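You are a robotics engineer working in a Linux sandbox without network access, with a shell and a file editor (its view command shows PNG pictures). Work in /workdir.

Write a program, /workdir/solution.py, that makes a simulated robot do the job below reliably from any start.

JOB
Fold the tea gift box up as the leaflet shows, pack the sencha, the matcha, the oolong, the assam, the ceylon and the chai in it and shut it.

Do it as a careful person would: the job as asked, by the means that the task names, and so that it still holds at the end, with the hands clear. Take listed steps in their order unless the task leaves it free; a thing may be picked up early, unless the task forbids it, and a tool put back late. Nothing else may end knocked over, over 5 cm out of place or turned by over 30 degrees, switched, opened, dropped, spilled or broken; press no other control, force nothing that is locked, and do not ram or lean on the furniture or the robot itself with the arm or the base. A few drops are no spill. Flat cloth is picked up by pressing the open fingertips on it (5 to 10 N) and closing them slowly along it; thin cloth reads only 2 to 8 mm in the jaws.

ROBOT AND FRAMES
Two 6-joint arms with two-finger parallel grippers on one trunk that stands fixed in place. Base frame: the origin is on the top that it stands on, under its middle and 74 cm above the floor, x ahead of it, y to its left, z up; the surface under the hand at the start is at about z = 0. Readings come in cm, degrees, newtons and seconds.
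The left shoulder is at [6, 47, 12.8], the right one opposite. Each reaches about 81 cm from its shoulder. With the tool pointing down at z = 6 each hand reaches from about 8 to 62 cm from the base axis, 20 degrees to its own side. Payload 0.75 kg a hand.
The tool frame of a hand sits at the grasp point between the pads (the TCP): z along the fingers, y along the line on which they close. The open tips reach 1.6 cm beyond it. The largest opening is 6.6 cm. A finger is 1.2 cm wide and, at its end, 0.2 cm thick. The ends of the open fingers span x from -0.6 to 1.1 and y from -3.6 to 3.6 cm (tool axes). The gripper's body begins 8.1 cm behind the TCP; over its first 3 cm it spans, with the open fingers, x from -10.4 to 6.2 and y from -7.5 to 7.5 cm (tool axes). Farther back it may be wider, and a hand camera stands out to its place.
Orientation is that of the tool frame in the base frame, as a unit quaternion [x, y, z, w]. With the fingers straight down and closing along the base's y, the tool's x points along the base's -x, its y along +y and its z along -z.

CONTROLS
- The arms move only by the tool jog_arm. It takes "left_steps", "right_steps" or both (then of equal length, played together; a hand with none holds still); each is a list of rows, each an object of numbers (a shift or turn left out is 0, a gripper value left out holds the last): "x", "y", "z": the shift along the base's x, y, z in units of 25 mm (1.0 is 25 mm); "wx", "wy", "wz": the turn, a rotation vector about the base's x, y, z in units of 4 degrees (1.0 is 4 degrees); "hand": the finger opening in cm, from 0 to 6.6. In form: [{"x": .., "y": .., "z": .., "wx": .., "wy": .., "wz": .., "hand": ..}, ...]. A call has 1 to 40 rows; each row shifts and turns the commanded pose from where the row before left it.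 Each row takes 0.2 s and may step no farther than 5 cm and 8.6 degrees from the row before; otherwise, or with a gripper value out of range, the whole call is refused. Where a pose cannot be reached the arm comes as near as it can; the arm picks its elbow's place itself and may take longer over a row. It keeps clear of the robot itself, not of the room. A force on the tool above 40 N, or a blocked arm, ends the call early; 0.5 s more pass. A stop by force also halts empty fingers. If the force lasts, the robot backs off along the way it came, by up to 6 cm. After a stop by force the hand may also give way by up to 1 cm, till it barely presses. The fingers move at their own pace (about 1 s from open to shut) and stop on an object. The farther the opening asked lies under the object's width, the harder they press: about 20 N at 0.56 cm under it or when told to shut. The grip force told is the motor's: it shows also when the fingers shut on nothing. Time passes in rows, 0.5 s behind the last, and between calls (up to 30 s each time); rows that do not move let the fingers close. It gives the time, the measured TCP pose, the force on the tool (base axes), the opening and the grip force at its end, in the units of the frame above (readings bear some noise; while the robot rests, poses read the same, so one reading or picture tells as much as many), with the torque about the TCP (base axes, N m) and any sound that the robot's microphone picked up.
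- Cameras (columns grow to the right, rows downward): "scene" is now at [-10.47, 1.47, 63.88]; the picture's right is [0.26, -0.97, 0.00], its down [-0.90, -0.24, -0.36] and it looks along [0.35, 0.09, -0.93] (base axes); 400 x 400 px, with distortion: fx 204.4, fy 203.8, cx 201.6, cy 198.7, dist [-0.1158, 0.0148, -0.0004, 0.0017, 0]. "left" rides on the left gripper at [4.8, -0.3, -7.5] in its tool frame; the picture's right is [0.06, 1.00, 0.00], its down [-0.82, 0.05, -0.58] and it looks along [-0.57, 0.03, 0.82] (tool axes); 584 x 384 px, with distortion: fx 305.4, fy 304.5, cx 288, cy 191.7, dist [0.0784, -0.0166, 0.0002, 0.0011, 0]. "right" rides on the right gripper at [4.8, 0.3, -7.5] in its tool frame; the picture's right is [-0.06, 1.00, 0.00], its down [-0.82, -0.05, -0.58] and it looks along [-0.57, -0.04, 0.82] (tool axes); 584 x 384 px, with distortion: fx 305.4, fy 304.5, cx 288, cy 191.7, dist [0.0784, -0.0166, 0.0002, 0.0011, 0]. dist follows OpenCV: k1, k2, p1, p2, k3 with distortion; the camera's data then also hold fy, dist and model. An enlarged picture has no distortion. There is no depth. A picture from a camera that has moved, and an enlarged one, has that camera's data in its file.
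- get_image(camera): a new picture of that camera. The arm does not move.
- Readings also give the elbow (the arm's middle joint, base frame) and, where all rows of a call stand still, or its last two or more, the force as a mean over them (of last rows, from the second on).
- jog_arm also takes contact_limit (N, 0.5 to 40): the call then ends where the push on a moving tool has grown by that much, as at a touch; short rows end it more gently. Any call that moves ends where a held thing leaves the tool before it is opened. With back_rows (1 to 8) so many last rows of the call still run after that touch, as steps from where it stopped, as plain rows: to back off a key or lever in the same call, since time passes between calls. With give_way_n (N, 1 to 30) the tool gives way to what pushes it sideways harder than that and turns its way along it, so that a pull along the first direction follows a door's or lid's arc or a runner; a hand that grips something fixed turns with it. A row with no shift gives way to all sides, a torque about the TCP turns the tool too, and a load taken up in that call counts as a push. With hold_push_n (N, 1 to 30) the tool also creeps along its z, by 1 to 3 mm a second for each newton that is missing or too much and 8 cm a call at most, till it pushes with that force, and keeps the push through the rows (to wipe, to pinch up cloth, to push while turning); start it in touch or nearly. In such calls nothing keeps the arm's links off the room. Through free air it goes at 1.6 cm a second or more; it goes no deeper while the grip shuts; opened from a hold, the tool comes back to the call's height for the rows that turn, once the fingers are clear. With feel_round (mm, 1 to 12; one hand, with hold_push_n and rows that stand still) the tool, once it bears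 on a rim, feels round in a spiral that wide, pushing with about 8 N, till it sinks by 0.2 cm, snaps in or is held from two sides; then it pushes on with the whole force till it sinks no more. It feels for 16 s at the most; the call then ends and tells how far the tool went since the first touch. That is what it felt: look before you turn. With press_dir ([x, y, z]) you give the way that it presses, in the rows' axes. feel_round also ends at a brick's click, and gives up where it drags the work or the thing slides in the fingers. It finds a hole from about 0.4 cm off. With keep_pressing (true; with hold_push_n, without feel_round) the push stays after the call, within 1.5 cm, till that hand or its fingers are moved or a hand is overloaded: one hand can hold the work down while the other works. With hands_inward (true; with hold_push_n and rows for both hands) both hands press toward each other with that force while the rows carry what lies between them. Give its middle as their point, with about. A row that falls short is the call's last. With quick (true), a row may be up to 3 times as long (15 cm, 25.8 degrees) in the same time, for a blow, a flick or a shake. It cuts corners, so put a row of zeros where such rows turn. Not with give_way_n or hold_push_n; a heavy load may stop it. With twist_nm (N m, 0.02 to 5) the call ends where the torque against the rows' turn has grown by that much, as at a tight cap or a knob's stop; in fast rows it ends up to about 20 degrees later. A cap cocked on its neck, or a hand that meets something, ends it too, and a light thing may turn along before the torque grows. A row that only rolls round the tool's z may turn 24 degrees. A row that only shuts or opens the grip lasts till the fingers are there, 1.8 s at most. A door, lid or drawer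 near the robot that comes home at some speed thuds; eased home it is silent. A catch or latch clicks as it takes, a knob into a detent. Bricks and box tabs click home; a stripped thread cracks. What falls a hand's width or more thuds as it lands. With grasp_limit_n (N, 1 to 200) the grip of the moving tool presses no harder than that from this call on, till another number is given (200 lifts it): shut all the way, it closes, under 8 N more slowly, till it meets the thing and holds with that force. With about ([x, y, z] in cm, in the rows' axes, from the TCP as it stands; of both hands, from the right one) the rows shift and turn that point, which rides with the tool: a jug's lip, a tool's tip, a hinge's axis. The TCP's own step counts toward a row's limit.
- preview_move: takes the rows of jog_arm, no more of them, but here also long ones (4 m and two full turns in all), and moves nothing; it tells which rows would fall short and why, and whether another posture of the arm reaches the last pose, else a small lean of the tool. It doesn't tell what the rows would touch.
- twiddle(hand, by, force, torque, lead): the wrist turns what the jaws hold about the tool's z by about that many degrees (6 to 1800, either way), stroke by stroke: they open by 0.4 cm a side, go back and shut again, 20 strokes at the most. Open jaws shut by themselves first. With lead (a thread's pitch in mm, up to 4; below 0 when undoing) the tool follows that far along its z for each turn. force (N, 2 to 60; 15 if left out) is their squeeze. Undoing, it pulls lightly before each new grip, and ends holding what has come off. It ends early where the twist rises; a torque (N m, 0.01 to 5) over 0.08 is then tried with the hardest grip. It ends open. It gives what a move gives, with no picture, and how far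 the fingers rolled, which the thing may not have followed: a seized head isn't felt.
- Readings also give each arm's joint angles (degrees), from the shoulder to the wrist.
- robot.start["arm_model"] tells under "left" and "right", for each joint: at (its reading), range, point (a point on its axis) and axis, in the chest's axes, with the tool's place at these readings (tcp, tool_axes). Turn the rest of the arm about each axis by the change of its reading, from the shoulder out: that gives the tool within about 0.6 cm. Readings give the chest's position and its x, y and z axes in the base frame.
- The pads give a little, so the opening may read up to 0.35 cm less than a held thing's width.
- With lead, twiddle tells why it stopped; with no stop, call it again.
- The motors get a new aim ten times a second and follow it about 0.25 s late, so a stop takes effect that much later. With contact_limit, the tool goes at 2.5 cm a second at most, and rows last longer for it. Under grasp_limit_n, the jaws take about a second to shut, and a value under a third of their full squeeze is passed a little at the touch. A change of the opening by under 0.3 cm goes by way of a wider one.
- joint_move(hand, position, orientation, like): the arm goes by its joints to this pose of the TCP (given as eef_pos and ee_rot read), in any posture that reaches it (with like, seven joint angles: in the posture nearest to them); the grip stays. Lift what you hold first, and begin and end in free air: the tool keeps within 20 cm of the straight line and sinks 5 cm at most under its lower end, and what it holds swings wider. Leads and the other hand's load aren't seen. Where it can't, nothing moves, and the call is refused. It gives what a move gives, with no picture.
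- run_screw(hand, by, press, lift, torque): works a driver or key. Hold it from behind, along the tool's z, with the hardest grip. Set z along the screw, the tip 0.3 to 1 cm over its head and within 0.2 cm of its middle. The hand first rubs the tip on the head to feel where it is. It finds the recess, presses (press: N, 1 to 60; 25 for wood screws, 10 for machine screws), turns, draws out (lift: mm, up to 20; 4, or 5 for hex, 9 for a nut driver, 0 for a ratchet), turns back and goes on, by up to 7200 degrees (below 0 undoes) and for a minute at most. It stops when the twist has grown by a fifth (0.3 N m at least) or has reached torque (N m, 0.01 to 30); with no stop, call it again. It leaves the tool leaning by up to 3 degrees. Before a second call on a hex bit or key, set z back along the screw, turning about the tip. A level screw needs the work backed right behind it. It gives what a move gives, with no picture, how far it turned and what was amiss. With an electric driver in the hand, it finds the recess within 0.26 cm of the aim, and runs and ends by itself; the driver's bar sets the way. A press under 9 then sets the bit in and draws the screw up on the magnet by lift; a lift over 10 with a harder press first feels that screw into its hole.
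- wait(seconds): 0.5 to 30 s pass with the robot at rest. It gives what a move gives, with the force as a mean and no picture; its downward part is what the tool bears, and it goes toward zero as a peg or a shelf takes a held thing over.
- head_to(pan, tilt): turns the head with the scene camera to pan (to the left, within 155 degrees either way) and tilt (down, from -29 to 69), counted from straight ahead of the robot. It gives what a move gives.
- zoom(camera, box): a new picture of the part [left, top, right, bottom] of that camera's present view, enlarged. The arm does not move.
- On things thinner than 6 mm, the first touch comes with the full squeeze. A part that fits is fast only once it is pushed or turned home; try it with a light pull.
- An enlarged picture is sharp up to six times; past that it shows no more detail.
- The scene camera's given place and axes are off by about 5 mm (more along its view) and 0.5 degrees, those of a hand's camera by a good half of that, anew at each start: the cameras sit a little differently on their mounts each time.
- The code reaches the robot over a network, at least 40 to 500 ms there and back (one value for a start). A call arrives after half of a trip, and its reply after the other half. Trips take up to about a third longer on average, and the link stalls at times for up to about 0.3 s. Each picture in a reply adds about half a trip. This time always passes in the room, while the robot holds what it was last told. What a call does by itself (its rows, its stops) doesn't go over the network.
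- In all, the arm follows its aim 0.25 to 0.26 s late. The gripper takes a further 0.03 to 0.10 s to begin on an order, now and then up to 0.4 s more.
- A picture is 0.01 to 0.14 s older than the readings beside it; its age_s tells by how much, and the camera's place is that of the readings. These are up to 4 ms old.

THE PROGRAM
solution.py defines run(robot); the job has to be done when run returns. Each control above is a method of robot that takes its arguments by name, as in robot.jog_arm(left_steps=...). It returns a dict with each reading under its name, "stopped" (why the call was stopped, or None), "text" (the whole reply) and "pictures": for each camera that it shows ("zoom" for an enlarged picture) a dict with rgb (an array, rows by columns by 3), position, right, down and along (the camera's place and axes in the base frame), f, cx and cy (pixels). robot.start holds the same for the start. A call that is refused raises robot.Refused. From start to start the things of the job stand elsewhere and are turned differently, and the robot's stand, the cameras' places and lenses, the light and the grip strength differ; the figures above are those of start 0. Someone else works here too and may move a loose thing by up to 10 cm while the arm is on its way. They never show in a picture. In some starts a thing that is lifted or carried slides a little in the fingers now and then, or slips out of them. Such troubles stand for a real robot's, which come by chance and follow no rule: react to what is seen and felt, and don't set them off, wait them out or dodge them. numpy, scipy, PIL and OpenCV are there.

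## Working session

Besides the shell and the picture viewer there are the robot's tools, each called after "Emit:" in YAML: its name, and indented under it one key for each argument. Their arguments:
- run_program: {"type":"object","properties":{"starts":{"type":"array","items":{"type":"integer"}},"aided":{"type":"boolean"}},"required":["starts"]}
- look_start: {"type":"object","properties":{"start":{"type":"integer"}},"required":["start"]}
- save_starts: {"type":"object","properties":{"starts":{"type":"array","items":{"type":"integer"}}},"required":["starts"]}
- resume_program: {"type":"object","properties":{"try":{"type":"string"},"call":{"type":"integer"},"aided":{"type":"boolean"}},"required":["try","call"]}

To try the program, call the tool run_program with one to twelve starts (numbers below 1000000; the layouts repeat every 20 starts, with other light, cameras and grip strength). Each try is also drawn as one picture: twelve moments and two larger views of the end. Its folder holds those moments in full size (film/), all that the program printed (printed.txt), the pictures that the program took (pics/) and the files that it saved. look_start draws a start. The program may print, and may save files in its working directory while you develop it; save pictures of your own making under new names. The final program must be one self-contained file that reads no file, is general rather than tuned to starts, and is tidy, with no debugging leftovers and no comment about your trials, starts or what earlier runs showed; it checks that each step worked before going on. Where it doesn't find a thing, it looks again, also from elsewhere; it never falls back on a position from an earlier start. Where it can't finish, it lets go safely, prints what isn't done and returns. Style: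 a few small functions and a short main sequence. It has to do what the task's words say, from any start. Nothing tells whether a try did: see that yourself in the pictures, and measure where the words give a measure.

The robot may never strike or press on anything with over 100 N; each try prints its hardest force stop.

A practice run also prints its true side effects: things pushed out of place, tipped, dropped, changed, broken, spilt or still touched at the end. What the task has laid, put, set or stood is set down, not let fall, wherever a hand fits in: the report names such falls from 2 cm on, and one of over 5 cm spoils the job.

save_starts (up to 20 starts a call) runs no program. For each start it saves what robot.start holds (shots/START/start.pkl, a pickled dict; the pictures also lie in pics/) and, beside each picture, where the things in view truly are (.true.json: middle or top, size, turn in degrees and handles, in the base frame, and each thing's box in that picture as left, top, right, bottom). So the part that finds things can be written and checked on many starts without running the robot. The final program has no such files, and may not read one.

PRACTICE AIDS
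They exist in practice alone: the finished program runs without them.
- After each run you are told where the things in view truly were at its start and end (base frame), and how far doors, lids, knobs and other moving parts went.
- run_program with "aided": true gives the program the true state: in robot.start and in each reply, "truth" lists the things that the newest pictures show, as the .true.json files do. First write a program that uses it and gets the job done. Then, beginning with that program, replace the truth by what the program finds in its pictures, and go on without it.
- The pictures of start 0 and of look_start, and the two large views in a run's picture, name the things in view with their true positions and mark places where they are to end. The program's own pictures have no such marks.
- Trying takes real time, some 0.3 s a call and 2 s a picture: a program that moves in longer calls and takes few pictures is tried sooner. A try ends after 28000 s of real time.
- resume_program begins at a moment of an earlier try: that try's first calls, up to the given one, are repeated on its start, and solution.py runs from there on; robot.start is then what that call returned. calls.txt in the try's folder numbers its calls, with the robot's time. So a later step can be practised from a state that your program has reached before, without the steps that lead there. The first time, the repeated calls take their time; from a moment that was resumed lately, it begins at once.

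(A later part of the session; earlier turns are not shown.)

```bash
cd /workdir; cat dbg.py see.py find.py tins.py
```

```text
def draw(view,state,shift=np.eye(4),col=(255,0,0),im=None,k=1):
    if im is None: im=cv2.resize((255*(view.rgb/255.)**.7).astype(np.uint8),None,fx=k,fy=k,interpolation=cv2.INTER_CUBIC)
    place=shift@view.place
    at,n=edge_pixels(view,state,place,*visible_edges(state,place[:3,3]))
    for p in at: cv2.circle(im,tuple(np.rint((p+.5)*k-.5).astype(int)),1 if k>1 else 0,col,-1)
    return im
def true_state(truth,state=None):
    s=dict(state or {n:0. for n in NAMES[1:]})
    M={'front wall':'front','wall top':'rim','inner wall':'inner','back wall':'back','lid flap':'flap','left lid wing':'left wing','right lid wing':'right wing'}
    for t in truth or []:
        if t['name']=='tea gift box': s.update(x=t['centre'][0],y=t['centre'][1],yaw=t['yaw']+90)
        elif 'now' in t: n=t['name'][13:]; s[M.get(n,n)]=t['now']
    return s
import pickle
np.set_printoptions(precision=2,suppress=True,linewidth=200)
def fm(v,n=2): return ','.join(f'{x:.{n}f}' for x in v)
def log(*a):
    with open('log.txt','a') as f: print(*a,file=f)
SHORT={'left side':'LS','right side':'RS','left front ear':'LFE','right front ear':'RFE','left back ear':'LBE','right back ear':'RBE','left wing':'LW','right wing':'RW'}
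def brief(s,old=None): return ' '.join(f'{SHORT.get(k,k)}={v:.1f}' if k in('x','y') else f'{SHORT.get(k,k)}={v:.0f}' for k,v in s.items() if abs(v-(old or {}).get(k,0))>(.12 if k in('x','y') else 1.4 if k!='yaw' else .6))
class Spy:
    """wraps robot: counts calls, keeps truth"""
    def __init__(s,robot): s.robot=robot; s.start=robot.start; s.n=0; s.Refused=robot.Refused; s.true=true_state(robot.start.get('truth')); s.last=robot.start; s.seen={}; s.told={}; s.views=[]; s.things={}
    def __getattr__(s,name):
        def call(**kw):
            s.n+=1; r=getattr(s.robot,name)(**kw)
            if name=='preview_move': return r
            s.last={**s.last,**r}
            s.true=true_state(r.get('truth'),s.true); s.seen={k:v for k,v in true_state(r.get('truth'),{'_':0}).items() if k!='_'}
            s.things.update({t['name']:t for t in r.get('truth') or []})
            extra=[l for l in r['text'].split('\n') if l and not l.startswith(('time_s','left','right','chest','head','stopped','stops so','taken')) and 'times; it has' not in l]
            if 'short' in r['text'] or 'near' in r['text']: log('  TEXT',[l for l in r['text'].split('\n') if 'short' in l or 'near' in l])
            pass
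            if r.get('stopped'): log('  STOP',r['stopped'][:150])
            if extra and name not in('zoom',): log('  ',str(extra)[:200])
            return r
        return call
    def news(s):
        t=brief(s.seen,s.told); 
        for k in s.seen:
            if brief({k:s.seen[k]},s.told): s.told[k]=s.seen[k]
        return t
def trace(st,label='',hands=('left','right')):
    F=np.linalg.inv(st.frame()) if 'x' in st.box else np.eye(4); out=[]
    for h in hands:
        a=st.arms[h]; out.append(f"{h[0]} {fm(carry(F,a.tip()),1)} e {fm(F[:3,:3]@(a.tip()-carry(a.goal,TIP)),1)} F {fm(F[:3,:3]@a.force,0)}"+(f" w{a.width:.1f}" if .05<a.width<6.5 else ''))
    log(f"#{st.robot.n} {st.robot.last.get('time_s',0):.0f}s {label}",' | '.join(out),'|',st.robot.news())
SNAPS={}
def snap(st):
    SNAPS[st.robot.n]=pickle.dumps(({k:v for k,v in st.__dict__.items() if k not in('robot','arms','overview') and not callable(v)},{h:a.__dict__ for h,a in st.arms.items()},st.robot.true,{k:v for k,v in st.overview.__dict__.items() if k in('place','lens','dist')}))
TRUST=False
PEEKS=True
FINE=0
PEEK=None
def fine(n,p=None):
    global FINE,PEEK; FINE=n; PEEK=p
def peek(st,p):
    if isinstance(p,str): return st.hand_view(p)
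    st.scene_view(carry(st.frame(),np.array(p[:3])+p[3]*np.array([[1,1,0],[-1,-1,0],[1,-1,0],[-1,1,0]])))
def begin(robot):
    robot=Spy(robot)
    if STATE is None or robot.start['time_s']<5:
        st=Station(robot)
    else:
        import base64
        d,arms,true,ov=pickle.loads(base64.b64decode(STATE[1])); robot.n=STATE[0]; robot.true=true
        st=Station.__new__(Station); st.clicks=0; st.__dict__.update(d); st.robot=robot; st.arms={}
        st.overview=View.__new__(View); st.overview.__dict__.update(ov,light=np.zeros((400,400)))
        for h,a in arms.items(): st.arms[h]=Arm.__new__(Arm); st.arms[h].__dict__.update(a)
    mv,cal,look,sv,hv=st.move,st.calibrate,st.look,st.scene_view,st.hand_view
    def move(ways,*a,**k):
        if FINE and len(ways)==1 and len(list(ways.values())[0])>1 and 'FAKE' not in globals():
            (h,way),=ways.items(); groups=[]
            for leg in way:
                if groups and leg is groups[-1][-1]: groups[-1].append(leg)
                else: groups.append([leg])
            groups=[sum(groups[i:i+FINE],[]) for i in range(0,len(groups),FINE)]
            for g in groups:
                try: r=mv({h:g},*a,**(k if g is groups[-1] else {x:v for x,v in k.items() if x!='free'}))
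                finally:
                    if PEEK: peek(st,PEEK)
                    trace(st,'.',[h]); snap(st)
                if r: break
            return r
        try: return mv(ways,*a,**k)
        finally: trace(st,'',list(ways)); snap(st)
    def calibrate(h):
        r=cal(h); log(f'#{robot.n} cal {h}',r[0],'shift',fm(r[1],1),'stray',fm(r[2],1)); snap(st); return r
    def truth():
        t=dict(robot.true)
        if hasattr(st,'offset'):
            for k,d in st.offset.items(): t[k]+=d
        return t
    def keep(v,kind):
        if robot.true.get('x') and not hasattr(st,'offset') and not np.allclose(st.scene_shift,np.eye(4)): st.offset={k:st.box[k]-robot.true[k] for k in('x','y','yaw')}
        robot.views.append(dict(n=robot.n,kind=kind,rgb=v.rgb,place=v.place,lens=v.lens,dist=v.dist,box=dict(st.box),true=truth(),seen=list(robot.seen),things=dict(robot.things),tools={h:(a.tool,a.width) for h,a in st.arms.items()})); return v
    def look2(*a,**k):
        before=dict(st.box); r=look(*a,**k); t=truth(); asked=list(a[0]) if a else []
        if 'x' in t and 'FAKE' not in globals():
            robot.views[-1].update(asked=asked,fit=dict(st.box))
            off={k:st.box[k]-t[k] for k in robot.seen}
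            bad=max(abs(off.get('x',0)),abs(off.get('y',0)),abs(off.get('yaw',0))/5.5,*[abs(off.get(k,0))/20 for k in asked])>.45
            log(f'#{robot.n} look{" BAD" if bad else ""} q{r:.2f}',robot.news(),'| off',brief({k:v for k,v in off.items() if k in asked+['x','y','yaw']}),'| unseen',brief({k:st.box[k] for k in asked if k not in robot.seen}))
            if TRUST: st.box.update({k:t[k] for k in robot.seen if bad or k not in('x','y','yaw')})
        else: log(f'#{robot.n} look',r,brief(st.box))
        snap(st); return r
    st.move,st.calibrate,st.look=move,calibrate,look2
    st.scene_view=lambda p:keep(sv(p),'scene'); st.hand_view=lambda h:keep(hv(h),h)
    return st
def logged(f):
    def g(st,*a):
        tag=f.__name__+' '+' '.join(x for x in a if isinstance(x,str)); log(f'== {tag} #{st.robot.n}')
        try: return f(st,*a)
        except Failure as e: log(f'!! {tag}: {e}'); raise
    g.__name__=f.__name__; return g
for _n in 'lift_ear wedge_side straighten_ear fold_side seesaw fold_front_ear sweep_back_ear raise_front roll_front lock_front raise_back fold_flap fold_wing shut_lid pack_tin pick_tin set_tin_down back_off'.split(): globals()[_n]=logged(globals()[_n])
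_survey=survey
def survey(st):
    tins=_survey(st)
    if 'FAKE' in globals(): return fake.survey(st)
    T={k:np.array([*(np.array(st.robot.things[k]['centre'][:2])+[st.offset['x'],st.offset['y']]),0]) for k in LID_TINTS if k in st.robot.things} if hasattr(st,'offset') else {}
    bad=[k for k in T if k not in tins or np.linalg.norm(tins[k][:2]-T[k][:2])>1.2]
    log(f'#{st.robot.n} survey','BAD '+' '.join(bad) if bad else '',' '.join(f"{k[:2]}({fm(carry(np.linalg.inv(st.frame()),v)[:2],1)})" for k,v in (T or tins).items()))
    if TRUST: tins.update({k:T[k] for k in bad})
    return tins
def run(robot):
    st=begin(robot)
    try: main(st); log('DONE')
    except Failure as e: log('FAILURE',e)
    finally: pickle.dump(SNAPS,open('snaps.pkl','wb')); pickle.dump(st.robot.views,open('views.pkl','wb'))
STATE=None


# ---------------------------------------------------------------- seeing how the box is folded

CUT_TONE = -0.53  # a cut through the card is darker and browner than the table
FACE_TONES = (-0.25, 0, 0.2, 0.6, 1), (-0.28, -0.06, 0.1, 0.3, 0.4)  # a face's tone by how far it turns to the light
LIGHT = (0.25, 0, 1)
STEPS = {"x": 0.12, "y": 0.12, "yaw": 0.5, "back": 1, "lid": 1}


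def card_faces():
    """The faces of the panels as slabs of card: their panel, outward direction, whether they are cuts, and corners."""
    for k, name in enumerate(NAMES):
        ring = np.array(PANELS[name][3])
        for z in (0, CARD):
            yield k, UP * np.sign(z - CARD / 2), False, [(x, y, z) for x, y in ring]
        for slot in SLOTS if name == "floor" else ():
            yield k, UP, True, [(x, y, CARD) for x, y in slot]
        for a, b in zip(ring, np.roll(ring, -1, 0)):
            for out in unit([b[1] - a[1], a[0] - b[0]]) * [[1], [-1]]:
                if not on_card([(a + b) / 2 + 0.05 * out]):
                    yield k, (*out, 0), True, [(*a, 0), (*b, 0), (*b, CARD), (*a, CARD)]


*FACES, FACE_CORNERS = zip(*card_faces())
FACE_PANEL, FACE_OUT, FACE_CUT = map(np.array, FACES)
FACE_START = np.cumsum([0, *map(len, FACE_CORNERS)])
CORNERS, CORNER_PANEL = np.vstack(FACE_CORNERS), np.repeat(FACE_PANEL, np.diff(FACE_START))


def box_corners(state):
    frames = np.array(list(panel_frames(state).values()))[CORNER_PANEL]
    return np.einsum("nij,nj->ni", frames[:, :3, :3], CORNERS) + frames[:, :3, 3]


def far_to_near(frames, corners, eye):
    """An order in which the panels can be drawn over each other."""
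    levels = np.einsum("pk,pck->pc", frames[:, :3, 2], np.vstack([corners, eye]) - frames[:, None, :3, 3]) - CARD / 2
    levels, first = levels[:, :-1] * np.sign(levels[:, -1:]), np.searchsorted(CORNER_PANEL, range(len(NAMES)))
    may_cover = (np.maximum.reduceat(levels, first, 1) < 0.33) | (np.minimum.reduceat(levels, first, 1) > -0.33).T
    waits_for = (may_cover & ~may_cover.T).astype(int)
    for _ in NAMES:
        panel = waits_for.sum(1).argmin()
        waits_for[:, panel], waits_for[panel, panel] = 0, 99
        yield panel


def sketch(view, state):
    """The tones in which the box would show in the view."""
    frames, eye = np.array(list(panel_frames(state).values())), view.place[:3, 3]
    corners = np.einsum("nij,nj->ni", frames[CORNER_PANEL, :3, :3], CORNERS) + frames[CORNER_PANEL, :3, 3]
    out = np.einsum("nij,nj->ni", frames[FACE_PANEL, :3, :3], FACE_OUT)
    shown = ((eye - corners[FACE_START[:-1]]) * out).sum(1) > 0
    tones = 128 + 100 * np.where(FACE_CUT, CUT_TONE, np.interp(out @ LIGHT, *FACE_TONES))
    pixels = np.rint(32 * view.pixels(corners) + 8).astype(np.int32)  # in sixteenths, of an image of twice the size
    image = np.full(np.multiply(view.light.shape, 2), 128, np.uint8)
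    for panel in far_to_near(frames, corners, eye):
        for k in np.flatnonzero(shown & (FACE_PANEL == panel)):
            cv2.fillPoly(image, [pixels[FACE_START[k]:FACE_START[k + 1]]], tones[k], shift=4)
    return cv2.resize(image, view.light.shape[::-1], interpolation=cv2.INTER_AREA).astype(np.float32) / 100


def edges_of(tones, blur):
    """An image's slopes along its columns and rows; no edge counts for more than one."""
    tones = cv2.GaussianBlur(tones, (0, 0), blur)
    dx, dy = (cv2.Sobel(tones, -1, k, 1 - k, ksize=1) for k in (1, 0))
    return np.array([dx, dy]) / np.sqrt(dx * dx + dy * dy + 0.012)


def place_box(view, state, reach):
    """The state with the box slid (by up to `reach` cm) and turned to where its edges meet the picture's."""
    middle = np.array([state["x"], state["y"], 2])
    margin = int(np.linalg.norm(view.pixels(middle + (0, reach, 0)) - view.pixels(middle)) / 2)
    seen = [np.pad(e, margin) for e in edges_of(cv2.pyrDown(view.tones), 0.8) * cv2.pyrDown(view.clear)]
    found = []
    for yaw in state["yaw"] + np.arange(-3 * reach, 3 * reach, 1.5):
        drawn = edges_of(cv2.pyrDown(sketch(view, {**state, "yaw": yaw})), 0.95)
        _, match, _, at = cv2.minMaxLoc(sum(cv2.matchTemplate(s, d, cv2.TM_CCORR) for s, d in zip(seen, drawn)))
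        found.append((match, *view.on_plane(view.pixels(middle) + 2 * np.subtract(at, margin), 2)[0, :2], yaw))
    return {**state, **dict(zip(("x", "y", "yaw"), max(found)[1:]))}


def fit_folds(view, expected, panels):
    """Draws the box with these panels at all angles. Gives the best drawing's merit, the share of its edges
    that the picture has too, and its state."""
    seen = edges_of(view.tones, 0.7)

    def rated(state):
        drawn = edges_of(sketch(view, state), 1.0) * view.clear
        met, shown = np.vdot(drawn, seen), np.vdot(drawn, drawn) + 1
        surprise = sum(np.log1p(((state[name] - expected[name]) / 7) ** 2) for name in panels)
        return met - 0.4 * shown - 10 * surprise, met / shown, state

    def scan(best, key, values):
        return max([best] + [rated({**best[2], key: value}) for value in values], key=lambda rating: rating[0])

    def refine(best, keys, size):
        for key in keys:
            best = scan(best, key, best[2][key] + size * STEPS.get(key, 2) * np.array([-3, -2, -1, 1, 2, 3]))
        return best

    best = refine(rated(expected), ("x", "y", "yaw"), 1)
    for name in sorted(panels, key=NAMES.index):
        best = scan(best, name, np.arange(-30 if "ear" in name else 0, 112, STEPS.get(name, 2)))
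    for size in (1, 0.6, 0.3):
        best = refine(best, ("x", "y", "yaw", *panels), size)
    return best


def find_blank(view):
    """Roughly where the flat blank lies: its outline is slid and turned over a plan of the table."""
    cell, span = 0.5, 60
    grid = np.stack(np.meshgrid(np.arange(-30, 80, cell), np.arange(-60, 60, cell), [CARD], indexing="ij"), -1)[:, :, 0]
    plan = sample(np.clip(view.light, 0.4, 1.1), view.pixels(grid)).astype(np.float32)
    rises = np.gradient(cv2.GaussianBlur(plan, (0, 0), 1.2))
    best = []
    for yaw in range(-45, 46, 3):
        axes = turn(UP, yaw)[:2, :2]
        rows, columns = (np.rint(EDGE_POINT @ axes.T / cell).astype(int) + span).T
        score = 0
        for rise, out in zip(rises, (EDGE_OUT @ axes.T).T):
            outline = np.zeros((2 * span + 1, 2 * span + 1), np.float32)
            np.add.at(outline, (rows, columns), -out)
            score = score + cv2.filter2D(np.clip(rise, -0.04, 0.04), -1, outline, borderType=cv2.BORDER_CONSTANT)
        best.append((score.max(), yaw, *grid[np.unravel_index(score.argmax(), score.shape)][:2]))
    _, yaw, x, y = max(best)
    return {"x": x, "y": y, "yaw": yaw}



# ---------------------------------------------------------------- seeing the tins

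TIN_WIDTH, TIN_HEIGHT = 3.8, 1.9
LID_TINTS = {"sencha": (-0.6, -0.4), "matcha": (-0.06, 0.1), "oolong": (1.1, -0.25),
             "assam": (0.32, -0.3), "ceylon": (-0.45, 0.6), "chai": (0.4, 0.55)}  # log red/green and blue/green


def find_discs(view, middle, reach, height=TIN_HEIGHT):
    """Level discs of a tin's size at that height, the roundest first: roundness (to 1), foot, tint against the table."""
    cell = 0.12
    steps = np.arange(-reach, reach, cell)
    grid = np.stack(np.meshgrid(middle[0] + steps, middle[1] + steps, [height], indexing="ij"), -1)[:, :, 0]
    plan = cv2.remap(view.rgb, view.pixels(grid).astype(np.float32), None, cv2.INTER_LINEAR, borderMode=cv2.BORDER_REPLICATE)
    plan = np.log(cv2.GaussianBlur(plan.astype(np.float32), (0, 0), 0.7) + 4)
    rises = np.gradient(plan, axis=0) + 1j * np.gradient(plan, axis=1)
    edges = (rises ** 2).sum(-1) / ((np.abs(rises) ** 2).sum(-1) + 0.006)  # doubled angles: either way round
    steps = np.arange(-20, 21) * cell
    around = steps[:, None] + 1j * steps
    arcs = []
    for angle in np.arange(8) * np.pi / 4:
        ring = np.exp(-0.5 * ((np.abs(around) - 1.8) / 0.13) ** 2) * (np.abs(np.angle(around / np.exp(1j * angle))) < np.pi / 8)
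        ring = ring / ring.sum() * np.exp(2j * np.angle(around))
        arcs.append(sum(cv2.filter2D(part(edges), -1, part(ring), borderType=cv2.BORDER_CONSTANT) for part in (np.real, np.imag)))
    score = np.sort(arcs, 0)[1:6].mean(0)
    tints = plan[..., ::2] - plan[..., 1:2]
    table = np.median(tints[plan[..., 1] > np.median(plan[..., 1])], 0)
    lid = np.argwhere(np.abs(around) < 1.45) - 20
    discs = []
    for peak in np.argwhere((score == cv2.dilate(score, np.ones((25, 25)))) & (score > 0.2)):
        cells = tuple(np.clip(peak + lid, 0, len(plan) - 1).T)
        unlettered = plan[cells].sum(1) <= np.median(plan[cells].sum(1))
        discs.append((score[tuple(peak)], grid[tuple(peak)] - TIN_HEIGHT * UP, tints[cells][unlettered].mean(0) - table))
    return sorted(discs, key=lambda disc: -disc[0])


def name_tins(discs):
    """The feet of those tins that are among the discs, by their names."""
    misfit = np.array([[0.5 * np.linalg.norm(tint - lid) - roundness for roundness, _, tint in discs] + [-0.3] * len(LID_TINTS)
                       for lid in LID_TINTS.values()])
    return {name: discs[k][1] for name, k in zip(LID_TINTS, linear_sum_assignment(misfit)[1]) if k < len(discs)}
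```

```bash
cd /workdir; ls old; grep -n "def lift_ear" -A26 old/v061/job.py; cat sec.py; cat summ.py; cat fake.py | head -80
```

```text
an1.py
an10.py
an11.py
an12.py
an1j.py
an2.py
an3.py
an4.py
an5.py
an6.py
an7.py
an8.py
an9.py
arm.py
dbg.py
e1.py
e10.py
e11.py
e2.py
e3.py
e4.py
e5.py
e6.py
e7.py
e8.py
e9.py
job_v1.py
kin.py
lib.py
v059
v060
v060b
v061
v065
v067
vis.py
156:def lift_ear(st, hand):
157-    """Bends a back ear off the table by the friction of a fingertip that pushes on its edge."""
158-    s, side, ear = SIDE[hand], f"{hand} side", f"{hand} back ear"
159-    edge, out = np.array([10.5, s * 11.86, 0]), unit([1, s * 1.85, 0])
160-
161-    def at(point):
162-        return st.finger(hand, point, 20, 28.4, offset=OPEN / 2)
163-
164-    floor = st.frame()
165-    pin_floor(st, OTHER[hand], {hand: st.over(hand, at(carry(floor, edge + 0.5 * out + UP)), width=OPEN)})
166-    st.calibrate(hand)
167-    st.move({hand: [Leg(at(carry(floor, edge + 0.45 * out + 0.05 * UP)), step=0.3),
168-                    Leg(at(carry(floor, edge - 0.1 * out)), -floor[:3, :3] @ out * 8, 0.3)]})
169-    touch = carry(np.linalg.inv(floor), st.arms[hand].tip(s * OPEN / 2))
170-    frames = [st.frame(ear, **{side: a, ear: b}) for a, b in ((0, 0), (6, 16), (7, 30), (7, 42))]
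171-    force = 23 if st.box[ear] < 3 else 12
172-    st.move({hand: [Leg(at(carry(f, touch + 0.2 * UP) - 0.2 * UP), -force * f[:3, :3] @ out, 0.25) for f in frames]})
173-    st.move({hand: [Leg(pose(floor[:3, :3] @ out * 1.5) @ st.arms[hand].goal, step=0.5),
174-                    Leg(beside_ear(st, hand), width=FORK)]}, free=True)
175-    st.box[ear] = 15
176-
177-
178-def wedge_side(st, hand):
179-    """Slides a fingertip under a raised ear to the side's corner, and bends the side up from there."""
180-    if st.box[f"{hand} back ear"] < 6:
181-        repeat(st, lift_ear, hand, {f"{hand} back ear": (6, 60)})
182-    pin_floor(st, OTHER[hand], {hand: st.over(hand, beside_ear(st, hand), width=FORK)})
"""sec.py RUN STARTS step [nth] : prints the log section(s) of a step"""
import sys,glob,re
run,starts,step=int(sys.argv[1]),sys.argv[2].split(','),sys.argv[3]; nth=sys.argv[4].split(',') if len(sys.argv)>4 else None
for s in starts:
  for d in sorted(glob.glob(f'/workdir/runs/{run:03d}_start{s}')):
    print('##',d.split('/')[-1]); on=False; k=0
    for l in open(d+'/log.txt'):
        if l.startswith('=='):
            on=bool(re.search(step,l)); k+=on; on=on and (nth is None or str(k) in nth)
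        if on and ' cal ' not in l: print(re.sub(r'\s+\| off\s+\| unseen\s*$','',re.sub(r' \d+s ',' ',l.rstrip()).replace(' | unseen',' |u')).rstrip(' |u')[:190])
"""summ.py RUN [from-step]: per start, the steps with the truth after them"""
import sys,glob,re
for d in sorted(glob.glob(f'/workdir/runs/{int(sys.argv[1]):03d}_*')):
    print('##',d.split('/')[-1]); out=[]; state={}
    AB={'lift_ear':'lift','wedge_side':'wedge','straighten_ear':'str','fold_side':'side','fold_front_ear':'fear','sweep_back_ear':'bear','raise_front':'raise','roll_front':'roll','lock_front':'lock','raise_back':'back','fold_flap':'flap','fold_wing':'wing','shut_lid':'shut','pack_tin':'tin'}
    for l in open(d+'/log.txt'):
        l=l.rstrip()
        if l.startswith('=='):
            w=l.split()
            if w[1] in('pick_tin','set_tin_down'): continue
            out.append(' ['+AB.get(w[1],w[1])+(' '+w[2][:2] if w[1]=='pack_tin' else '')+w[-1]+']')
        elif l.startswith('!!'): out.append('!'+l.split(':')[1][:22])
        elif 'STOP' in l and 'left the tool' not in l: out.append('STOP')
        elif ' look BAD' in l or 'survey BAD' in l: out.append('BAD'+l.split()[0])
        elif l.startswith(('FAILURE','DONE')): out.append(l)
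    print(' '.join(out))
"""kinematic stand-in for the robot with clearance checks: fake.py START... (uses solution.py)"""
import pickle,numpy as np,sys,os,json,inspect
from scipy.spatial.transform import Rotation
from scipy.spatial import cKDTree
class Refused(Exception): pass
def blk(x,y,z,n=(3,3,3)): return np.stack(np.meshgrid(*[np.linspace(*r,k) for r,k in zip((x,y,z),n)]),-1).reshape(-1,3)
def cloud(w):
    P=[]
    for s in (1,-1):
        for t in np.linspace(0,1,8):
            z=1.56-7.2*t; P.append(blk((-.1-2.3*t,.88+1.2*t),(w/2+.7*t,w/2+.2+3.05*t),(z,z),(2,2,1))*[1,s,1])
        P.append(blk((-1.5,2),(w/2+.7,w/2+4.2),(-6.5,-8.1),(2,2,2))*[1,s,1])
    P+=[blk((-2.5,3.2),(-5.2,5.2),(-8.1,-11),(3,6,2)),blk((-10.4,-3),(-2.2,2.2),(-8.1,-12.5),(4,3,3)),blk((3,6.2),(-2,2),(-7.5,-10),(2,3,2)),blk((-2.8,2.8),(-2.8,2.8),(-12,-21),(2,2,5))]
    return np.vstack(P)
class Fake:
    Refused=Refused
    def __init__(s,S,n=1):
        s.S=S; s.start=pickle.load(open(f'/workdir/shots/{n}/start.pkl','rb')); T=json.load(open(f'/workdir/shots/{n}/pics/000_scene.true.json'))['things']
        s.box=S.true_state(T); s.tins={t['name']:np.array(t['centre']) for t in T if t['name'] in('sencha','matcha','oolong','assam','ceylon','chai')}
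        s.F0=np.linalg.inv(S.panel_frames(s.box)['floor'])
        s.r=dict(s.start); s.r['text']=''; s.r['heard']='click, click'; s.arms={h:S.Arm(h,s.start) for h in S.SIDE}; s.t=0; s.held=None; s.trail=[]; s.warn={}; s.all={}
    def note(s,k,v,lim):
        if v<lim: s.warn[k]=min(v,s.warn.get(k,1e9))
    def set(s,h,T):
        a=s.arms[h]; q=a.solve(T,a.joints); A=a.chain(q)[0]; e=s.S.between(A,T)
        s.note(h+' UNREACHED',-np.abs(e).max(),-.1); s.note(h+' jump',-np.abs(q-a.joints).max(),-22)
        s.note(h+' q5',q[4],18); s.note(h+' limit',np.minimum(q-a.range[:,0],a.range[:,1]-q).min(),8)
        a.aim=T; a.joints=q; s.r[h+'_eef_pos']=list(A[:3,3]); s.r[h+'_ee_rot']=list(Rotation.from_matrix(A[:3,:3]).as_quat()); s.r[h+'_joint angles']=list(np.insert(q,2,0))
    def check(s,goals):
        C={}
        for h in s.arms:
            T=goals[h]; w=s.r[h+'_width']; L=cloud(w); C[h]=P=s.S.carry(T,L)
            s.note(h+' table',P[(L[:,2]<-1)&(P[:,0]>-3),2].min(initial=9),.6)
            for k,c in s.tins.items():
                if k==getattr(s,'held',None): continue
                if s.t>60 and c[1]>20: c=np.array([c[0],max(c[1],29.5-.25*c[0])])
                s.note(h+' '+k,np.maximum(np.linalg.norm(P[:,:2]-c[:2],axis=1)-1.9,P[:,2]-1.9).min(),.2)
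            B=s.S.carry(s.F0,P); m=(np.abs(B[:,1])<21)&(B[:,2]<27); s.note(h+' leaflet',((26.5-B[m,0])*.81+B[m,2]*.59).min(initial=9),1.5)
            t=np.clip(P[:,2]/60,0,1); s.note(h+' pole',(np.hypot(P[:,0]+14*t,P[:,1])-np.where(P[:,2]<3,4.5,2.5)).min(),3.5)
        s.note('hands',cKDTree(C['left']).query(C['right'])[0].min(),2.)
    def reply(s):
        s.r['time_s']=round(s.t,1)
        if s.warn:
            fr=[f for f in inspect.stack() if f.filename.endswith('solution.py') and f.function not in('move','call','<lambda>','settle')]
            key='<'.join(f'{f.function}:{f.lineno}' for f in fr[:2] if f.function not in('main','run','g'))
            print(' ',key,' '.join(f'{k} {v:.1f};' for k,v in s.warn.items())); s.warn={}
        return dict(s.r)
    def jog_arm(s,left_steps=None,right_steps=None,**k):
        n=len(left_steps or right_steps); assert n<=40
        for i in range(n):
            for h,rows in (('left',left_steps),('right',right_steps)):
                if not rows: continue
                row=rows[i]; assert len(rows)==n
                v=np.array([row.get(k,0) for k in ('x','y','z','wx','wy','wz')])*[2.5,2.5,2.5,4,4,4]
                assert np.linalg.norm(v[:3])<=5 and np.linalg.norm(v[3:])<=8.6
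                a=s.arms[h]; s.set(h,s.S.nudge(v,a.aim[:3,3])@a.aim)
                if 'hand' in row:
                    s.r[h+'_width']=row['hand']; p=s.S.carry(a.aim,s.S.TIP)
                    if row['hand']>4 and getattr(s,'held',None): s.tins[s.held]=p*[1,1,0]; s.held=None
                    for k,c in s.survey(None).items():
                        if row['hand']==0 and s.t>300 and np.linalg.norm(c-p)<1.2: s.held=k; s.r[h+'_width']=3.6
            s.check({h:a.aim for h,a in s.arms.items()})
        s.t+=.2*n+.8
        return s.reply()
    def joint_move(s,hand,position,orientation,**k):
        s.arms[hand].joints=s.arms[hand].solve(s.S.pose(position,Rotation.from_quat(orientation).as_matrix()),s.arms[hand].joints)
        s.set(hand,s.S.pose(position,Rotation.from_quat(orientation).as_matrix())); s.t+=2; return s.reply()
    def preview_move(s,**k): return {'text':'every row is in reach'}
    def zoom(s,**k): s.t+=1.2; return s.reply()|{'pictures':{'zoom':s.start['pictures']['scene']}}
    def get_image(s,**k): s.t+=1.2; return s.reply()
    def survey(s,st):
        return {k:np.array([c[0],max(c[1],29.5-.25*c[0]) if c[1]>20 else c[1],0]) for k,c in s.tins.items()}
    def __getattr__(s,n): return lambda **k: s.reply()
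if __name__=='__main__':
    sys.path.insert(0,'/workdir'); import solution as S
    os.makedirs('/tmp/f',exist_ok=True); os.chdir('/tmp/f')
    S.fit_box=lambda view,state,loose,spread=None,pivot=None:(state,np.eye(4),(200,200),np.eye(6+len(loose))*1e-3)
    S.place_box=lambda v,s,r:s; S.fit_folds=lambda v,s,p:(0,1,s)
    S.STIFFNESS=S.STIFFNESS*1e4; S.LAG=S.LAG*0; init=S.Arm.__init__
    def init2(a,*x): init(a,*x); a.sag=a.sag*0
```

```bash
cd /workdir; python3 sec.py 068 3,5,7,8,10,12,13,15 'lift_ear' 2>&1 | cut -c1-170 | head -150
```

```text
## 068_start3
== lift_ear left #11
#12  r 3.5,-2.7,0.4 e -0.0,-0.1,0.1 F 0,6,21 | l 9.1,9.7,1.9 e -0.2,0.1,-0.2 F -1,-0,1
#13  r 3.5,-2.7,0.4 e -0.0,-0.1,0.1 F -1,3,24
#15  l 9.1,9.7,1.1 e -0.1,0.2,0.1 F -5,4,14
#16  l 9.0,9.0,1.4 e 0.1,-0.1,0.2 F 1,10,2
#17  l 4.4,6.5,3.9 e -3.4,-2.1,-0.6 F 4,-5,-2 | x=16.5 y=10.3 LBE=3
#18  l 11.0,13.0,2.7 e -0.0,-0.0,0.1 F -4,1,1 w3.2
#19 look q0.69  | off LBE=2
== lift_ear left #19
#20  l 9.0,9.6,2.0 e -0.3,-0.0,-0.1 F 1,-2,1
#22  l 9.1,9.5,1.1 e -0.2,-0.0,0.1 F -2,4,12
#23  l 8.9,9.1,1.3 e -0.0,0.0,0.1 F -3,14,1 | LS=2
#24  l 6.6,8.2,4.1 e -1.1,-0.5,-0.3 F 5,-0,1 | LBE=70 LS=6
#25  l 11.0,13.0,2.7 e -0.0,-0.0,0.0 F -4,2,1 w3.2 | LBE=34 LS=3
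#26 look q0.67  | off LBE=-6
#27  l 11.1,13.0,2.6 e 0.1,0.0,0.0 F -5,1,1 w3.2
#29  l 5.9,11.0,1.3 e 0.9,0.3,0.0 F 11,-0,2 w3.2
#30  l 2.7,7.7,4.3 e 1.9,0.6,0.1 F 6,7,-3 w3.4 | x=15.1 y=9.8 yaw=1 LBE=44 LS=80
#31  l 2.5,9.8,8.5 e 0.1,0.1,0.1 F 1,-2,-3 w3.2 | x=14.9 yaw=3 LBE=34 LS=42
#32 look q0.64  | off LBE=-9 LS=-2
## 068_start5
== lift_ear left #11
#12  r 3.7,-2.8,0.5 e 0.2,-0.2,0.2 F -1,-2,22 | l 9.3,9.6,2.0 e 0.0,0.0,-0.2 F 0,0,2
#13  r 3.7,-2.8,0.5 e 0.2,-0.2,0.2 F 1,0,26
#15  l 9.2,9.6,1.2 e -0.1,0.1,0.2 F -1,4,13
#16  l 9.1,9.0,1.4 e 0.1,-0.0,0.2 F 2,11,1
#17  l 4.4,6.8,4.2 e -3.4,-1.9,-0.4 F 3,-4,-4 | LBE=5 LS=3
#18  l 11.2,12.8,2.7 e 0.2,-0.2,0.0 F -4,2,2 w3.2
#19 look q0.65  | off LBE=-3
== lift_ear left #19
#20  l 8.9,9.6,2.1 e -0.4,0.1,0.0 F -0,-1,3
#22  l 8.9,9.6,1.1 e -0.3,0.1,0.1 F -1,3,11
#23  l 8.8,9.1,1.2 e -0.1,0.0,0.0 F -2,14,0 | LBE=4
#24  l 4.6,7.1,3.9 e -3.0,-1.6,-0.4 F 5,-5,-2 | x=16.3 y=7.3 LBE=102 LS=5
#25  l 11.0,12.9,2.8 e 0.0,-0.1,0.1 F -4,2,1 w3.2 | LBE=44
#26 look BAD q0.65  | off yaw=1 LBE=-16
#27  l 11.0,13.0,2.6 e -0.0,-0.0,-0.0 F 4,-1,-2 w3.2
#29  l 5.9,10.8,1.3 e 0.9,0.1,0.1 F 11,-3,-4 w3.2 | LBE=133
#30  l 2.5,7.7,4.1 e 1.7,0.7,-0.1 F 6,8,-1 w3.3 | x=15.0 y=6.7 yaw=7 LBE=76 LS=82
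#31  l 2.5,9.8,8.5 e 0.1,0.1,0.0 F 0,-2,-5 w3.2 | LS=43
#32 look q0.62  | off LBE=-1
## 068_start7
== lift_ear left #11
#12  r 3.4,-2.6,0.4 e -0.1,-0.0,0.1 F 2,2,24 | l 9.3,9.7,2.0 e 0.0,0.1,-0.1 F 1,-1,2
#14  l 9.2,9.7,1.3 e -0.0,0.1,0.2 F -1,5,14
#15  l 7.9,8.2,1.7 e -1.1,-0.8,0.4 F -2,4,1
#16  l 4.1,6.6,3.9 e -2.7,-1.3,-0.0 F 4,-5,-4
#17  l 11.1,13.0,2.7 e 0.1,-0.0,0.0 F -4,3,2 w3.2
#18 look q0.69  | off
== lift_ear left #18
#19  l 9.2,9.5,2.1 e -0.1,-0.1,0.0 F 0,-0,3
#21  l 9.2,9.5,1.2 e -0.1,-0.1,0.2 F -0,2,14
#22  l 9.0,9.1,1.3 e 0.0,0.0,0.1 F 2,14,1
#23  l 4.8,7.3,4.3 e -2.9,-1.4,-0.2 F 0,-1,-5 | y=5.5 LBE=3
#24  l 11.1,12.9,2.9 e 0.1,-0.1,0.3 F -4,2,1 w3.2
#25 look q0.69  | off
== lift_ear left #25
#26  l 9.2,9.5,2.0 e -0.1,-0.1,-0.1 F 0,-0,2
#28  l 9.2,9.4,1.2 e -0.1,-0.1,0.2 F 1,4,16
#29  l 9.0,9.1,1.2 e 0.0,0.0,-0.0 F 0,14,2 | LBE=2
#30  l 7.8,8.7,4.4 e 0.0,-0.1,-0.0 F 5,8,0 | LBE=45 LS=8
#31  l 10.9,12.8,2.8 e -0.1,-0.2,0.2 F -5,3,1 w3.2 | LBE=20 LS=2
#32 look q0.70  | off LBE=-4
#33  l 11.0,12.8,2.8 e 0.0,-0.2,0.2 F -3,1,1 w3.2
#35  l 6.1,10.9,1.3 e 1.1,0.2,0.1 F 9,-0,1 w3.2 | LBE=34
#36  l 2.7,7.4,4.2 e 1.9,0.4,-0.0 F 6,9,-0 w3.3 | x=15.2 y=4.9 yaw=16 LBE=39 LS=89
#37  l 2.5,9.7,8.5 e 0.1,0.0,0.1 F 1,-1,-4 w3.2 | LBE=21 LS=48
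#38 look q0.69  | off
## 068_start8
== lift_ear left #11
#12  r 3.2,-2.6,0.5 e -0.3,0.0,0.2 F 1,-2,26 | l 9.2,9.8,1.8 e -0.1,0.2,-0.3 F 1,-1,2
#14  l 9.2,9.6,1.2 e -0.1,0.1,0.2 F -1,5,14
#15  l 7.7,8.0,1.7 e -1.3,-1.0,0.5 F -2,3,2
#16  l 3.5,6.5,3.3 e -3.1,-1.2,-0.5 F 3,-5,-3
#17  l 11.2,13.0,2.7 e 0.2,-0.0,0.1 F -4,2,2 w3.2
#18 look q0.67  | off LBE=-2
== lift_ear left #18
#19  l 8.9,9.5,2.2 e -0.3,-0.1,0.1 F 0,-0,2
#21  l 9.0,9.5,1.2 e -0.3,-0.0,0.2 F -2,9,19
#22  l 8.9,9.1,1.3 e -0.0,0.1,0.1 F 2,12,2
#23  l 4.7,7.0,4.3 e -3.1,-1.7,-0.1 F 3,-5,-3 | LBE=4 LS=2
#24  l 11.0,12.8,2.8 e 0.0,-0.2,0.2 F -4,3,2 w3.2
#25 look q0.68  | off
== lift_ear left #25
#26  l 9.1,9.6,1.8 e -0.2,-0.0,-0.3 F 0,-1,3
#28  l 9.1,9.5,1.2 e -0.1,-0.0,0.1 F -1,5,18
#29  l 8.8,9.1,1.2 e -0.2,0.0,-0.1 F -1,16,3 | LBE=2
#30  l 6.7,8.2,4.0 e -1.0,-0.5,-0.2 F 3,0,-2 | LBE=66 LS=9
#31  l 11.0,12.9,2.6 e 0.0,-0.1,0.0 F -4,2,2 w3.2 | LBE=32 LS=4
#32 look BAD q0.68  | off LBE=-13
#33  l 11.0,12.8,2.7 e 0.0,-0.2,0.0 F -3,2,1 w3.2
#35  l 6.0,10.8,1.3 e 1.0,0.1,0.1 F 10,-1,3 w3.2 | LBE=34
#36  l 2.8,7.5,4.0 e 2.1,0.5,-0.2 F 7,8,-0 w3.3 | x=15.8 y=5.0 yaw=13 LBE=41 LS=89
#37  l 2.3,9.8,8.4 e -0.1,0.0,-0.1 F 1,-1,-4 w3.2 | LBE=32 LS=48
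#38 look BAD q0.70  | off yaw=-1 LBE=-13 LS=-2
## 068_start10
== lift_ear left #11
#12  r 3.6,-2.8,0.4 e 0.1,-0.2,0.1 F 2,5,22 | l 9.2,9.9,1.6 e -0.1,0.4,-0.5 F 1,0,2
#13  r 3.6,-2.8,0.3 e 0.1,-0.2,0.0 F 3,7,24
#15  l 9.1,10.0,1.2 e -0.1,0.5,0.1 F -5,10,24
#16  l 8.9,9.1,1.2 e -0.1,0.1,-0.0 F 0,11,3
#17  l 4.7,7.0,3.9 e -3.0,-1.8,-0.4 F 3,-4,-1 | x=16.3 y=7.7 LBE=6
#18  l 11.1,13.1,2.6 e 0.1,0.1,-0.0 F -4,2,1 w3.2
#19 look q0.65  | off
#20  l 10.9,13.0,2.3 e -0.1,-0.0,-0.3 F 6,-2,-3 w3.2
#22  l 5.9,11.0,1.3 e 0.9,0.3,0.1 F 9,-2,-2 w3.2 | LBE=26 LS=5
#23  l 1.1,7.4,3.9 e 0.4,0.4,-0.3 F -1,7,-0 w3.2 | x=15.8 y=7.5 yaw=4 LS=85 LBE=11
#24  l 2.5,9.9,8.5 e 0.1,0.2,-0.0 F 0,-2,-4 w3.2 | LS=46
#25 look q0.59  | off LS=-3
## 068_start12
== lift_ear left #11
#12  r 3.5,-2.7,0.5 e -0.0,-0.1,0.2 F 2,4,24 | l 9.3,9.6,1.9 e 0.1,0.1,-0.2 F 0,-1,2 | yaw=-7
#14  l 9.3,9.6,1.2 e 0.1,0.1,0.2 F -1,4,17
#15  l 9.2,9.1,1.4 e 0.2,0.0,0.1 F 1,9,1
#16  l 4.6,6.5,3.9 e -3.2,-2.1,-0.7 F 5,-4,-3 | x=16.7 yaw=-6 LBE=3
#17  l 11.4,13.1,2.7 e 0.4,0.1,0.1 F -5,1,1 w3.2
#18 look q0.68  | off
== lift_ear left #18
#19  l 8.9,9.6,2.2 e -0.4,0.1,0.0 F 1,-1,3
#21  l 8.9,9.6,1.1 e -0.3,0.1,0.1 F -2,4,12
#22  l 8.7,9.3,1.2 e -0.3,0.2,0.1 F -2,14,0
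#23  l 7.1,8.9,3.8 e -0.5,0.0,-0.4 F 13,10,6 | x=16.4 y=8.0 yaw=-5 LBE=40 LS=9
#24  l 11.1,13.1,2.6 e 0.1,0.1,-0.0 F -5,2,2 w3.2 | LBE=19 LS=2
#25 look q0.64  | off yaw=1
#26  l 10.8,13.1,2.5 e -0.2,0.1,-0.1 F 1,-1,3 w3.2
#28  l 6.0,11.1,1.2 e 1.0,0.4,-0.0 F 9,1,1 w3.2 | LBE=34
#29  l 2.5,8.0,4.1 e 1.8,1.0,-0.1 F 5,8,0 w3.3 | x=14.9 y=7.4 yaw=5 LBE=40 LS=78
#30  l 2.5,9.9,8.5 e 0.1,0.2,0.0 F 0,-1,-5 w3.2 | yaw=6 LBE=20 LS=41
#31 look q0.64  | off yaw=1
## 068_start13
== lift_ear left #11
#12  r 3.7,-2.8,0.5 e 0.2,-0.2,0.2 F 2,1,27 | l 9.2,9.6,2.0 e -0.0,0.0,-0.1 F -0,-2,2
#14  l 9.2,9.5,1.2 e -0.0,-0.0,0.2 F -2,3,10
#15  l 9.1,9.0,1.4 e 0.1,-0.0,0.2 F 0,12,1
#16  l 3.8,6.3,3.9 e -3.9,-2.3,-0.7 F 3,-5,-2 | x=16.3 LBE=4
#17  l 11.0,12.9,2.6 e 0.0,-0.1,0.0 F -4,1,2 w3.2
#18 look q0.65  | off
== lift_ear left #18
#19  l 9.1,9.5,2.1 e -0.1,-0.0,-0.0 F 1,0,3
#21  l 9.2,9.6,1.1 e -0.1,0.1,0.1 F 0,3,11
#22  l 8.9,9.1,1.2 e -0.1,0.1,0.0 F -3,15,2
#23  l 6.7,8.3,4.0 e -1.1,-0.5,-0.3 F 7,1,2 | LBE=66 LS=8
#24  l 11.0,13.0,2.7 e -0.0,0.0,0.0 F -6,3,2 w3.2 | LBE=32 LS=3
#25 look BAD q0.64  | off LBE=-10
#26  l 11.1,12.9,2.6 e 0.1,-0.1,-0.0 F -3,1,1 w3.2
#28  l 5.9,11.0,1.3 e 0.9,0.3,0.1 F 9,-1,-1 w3.2 | LBE=34
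#29  l 1.6,7.3,4.1 e 0.8,0.3,-0.1 F -2,7,-0 w3.3 | x=15.1 y=4.4 yaw=1 LBE=32 LS=90
#30  l 2.5,9.7,8.5 e 0.1,0.0,0.1 F 0,-0,-4 w3.2 | LS=48
#31 look BAD q0.66  | off LBE=-16 LS=-1
```

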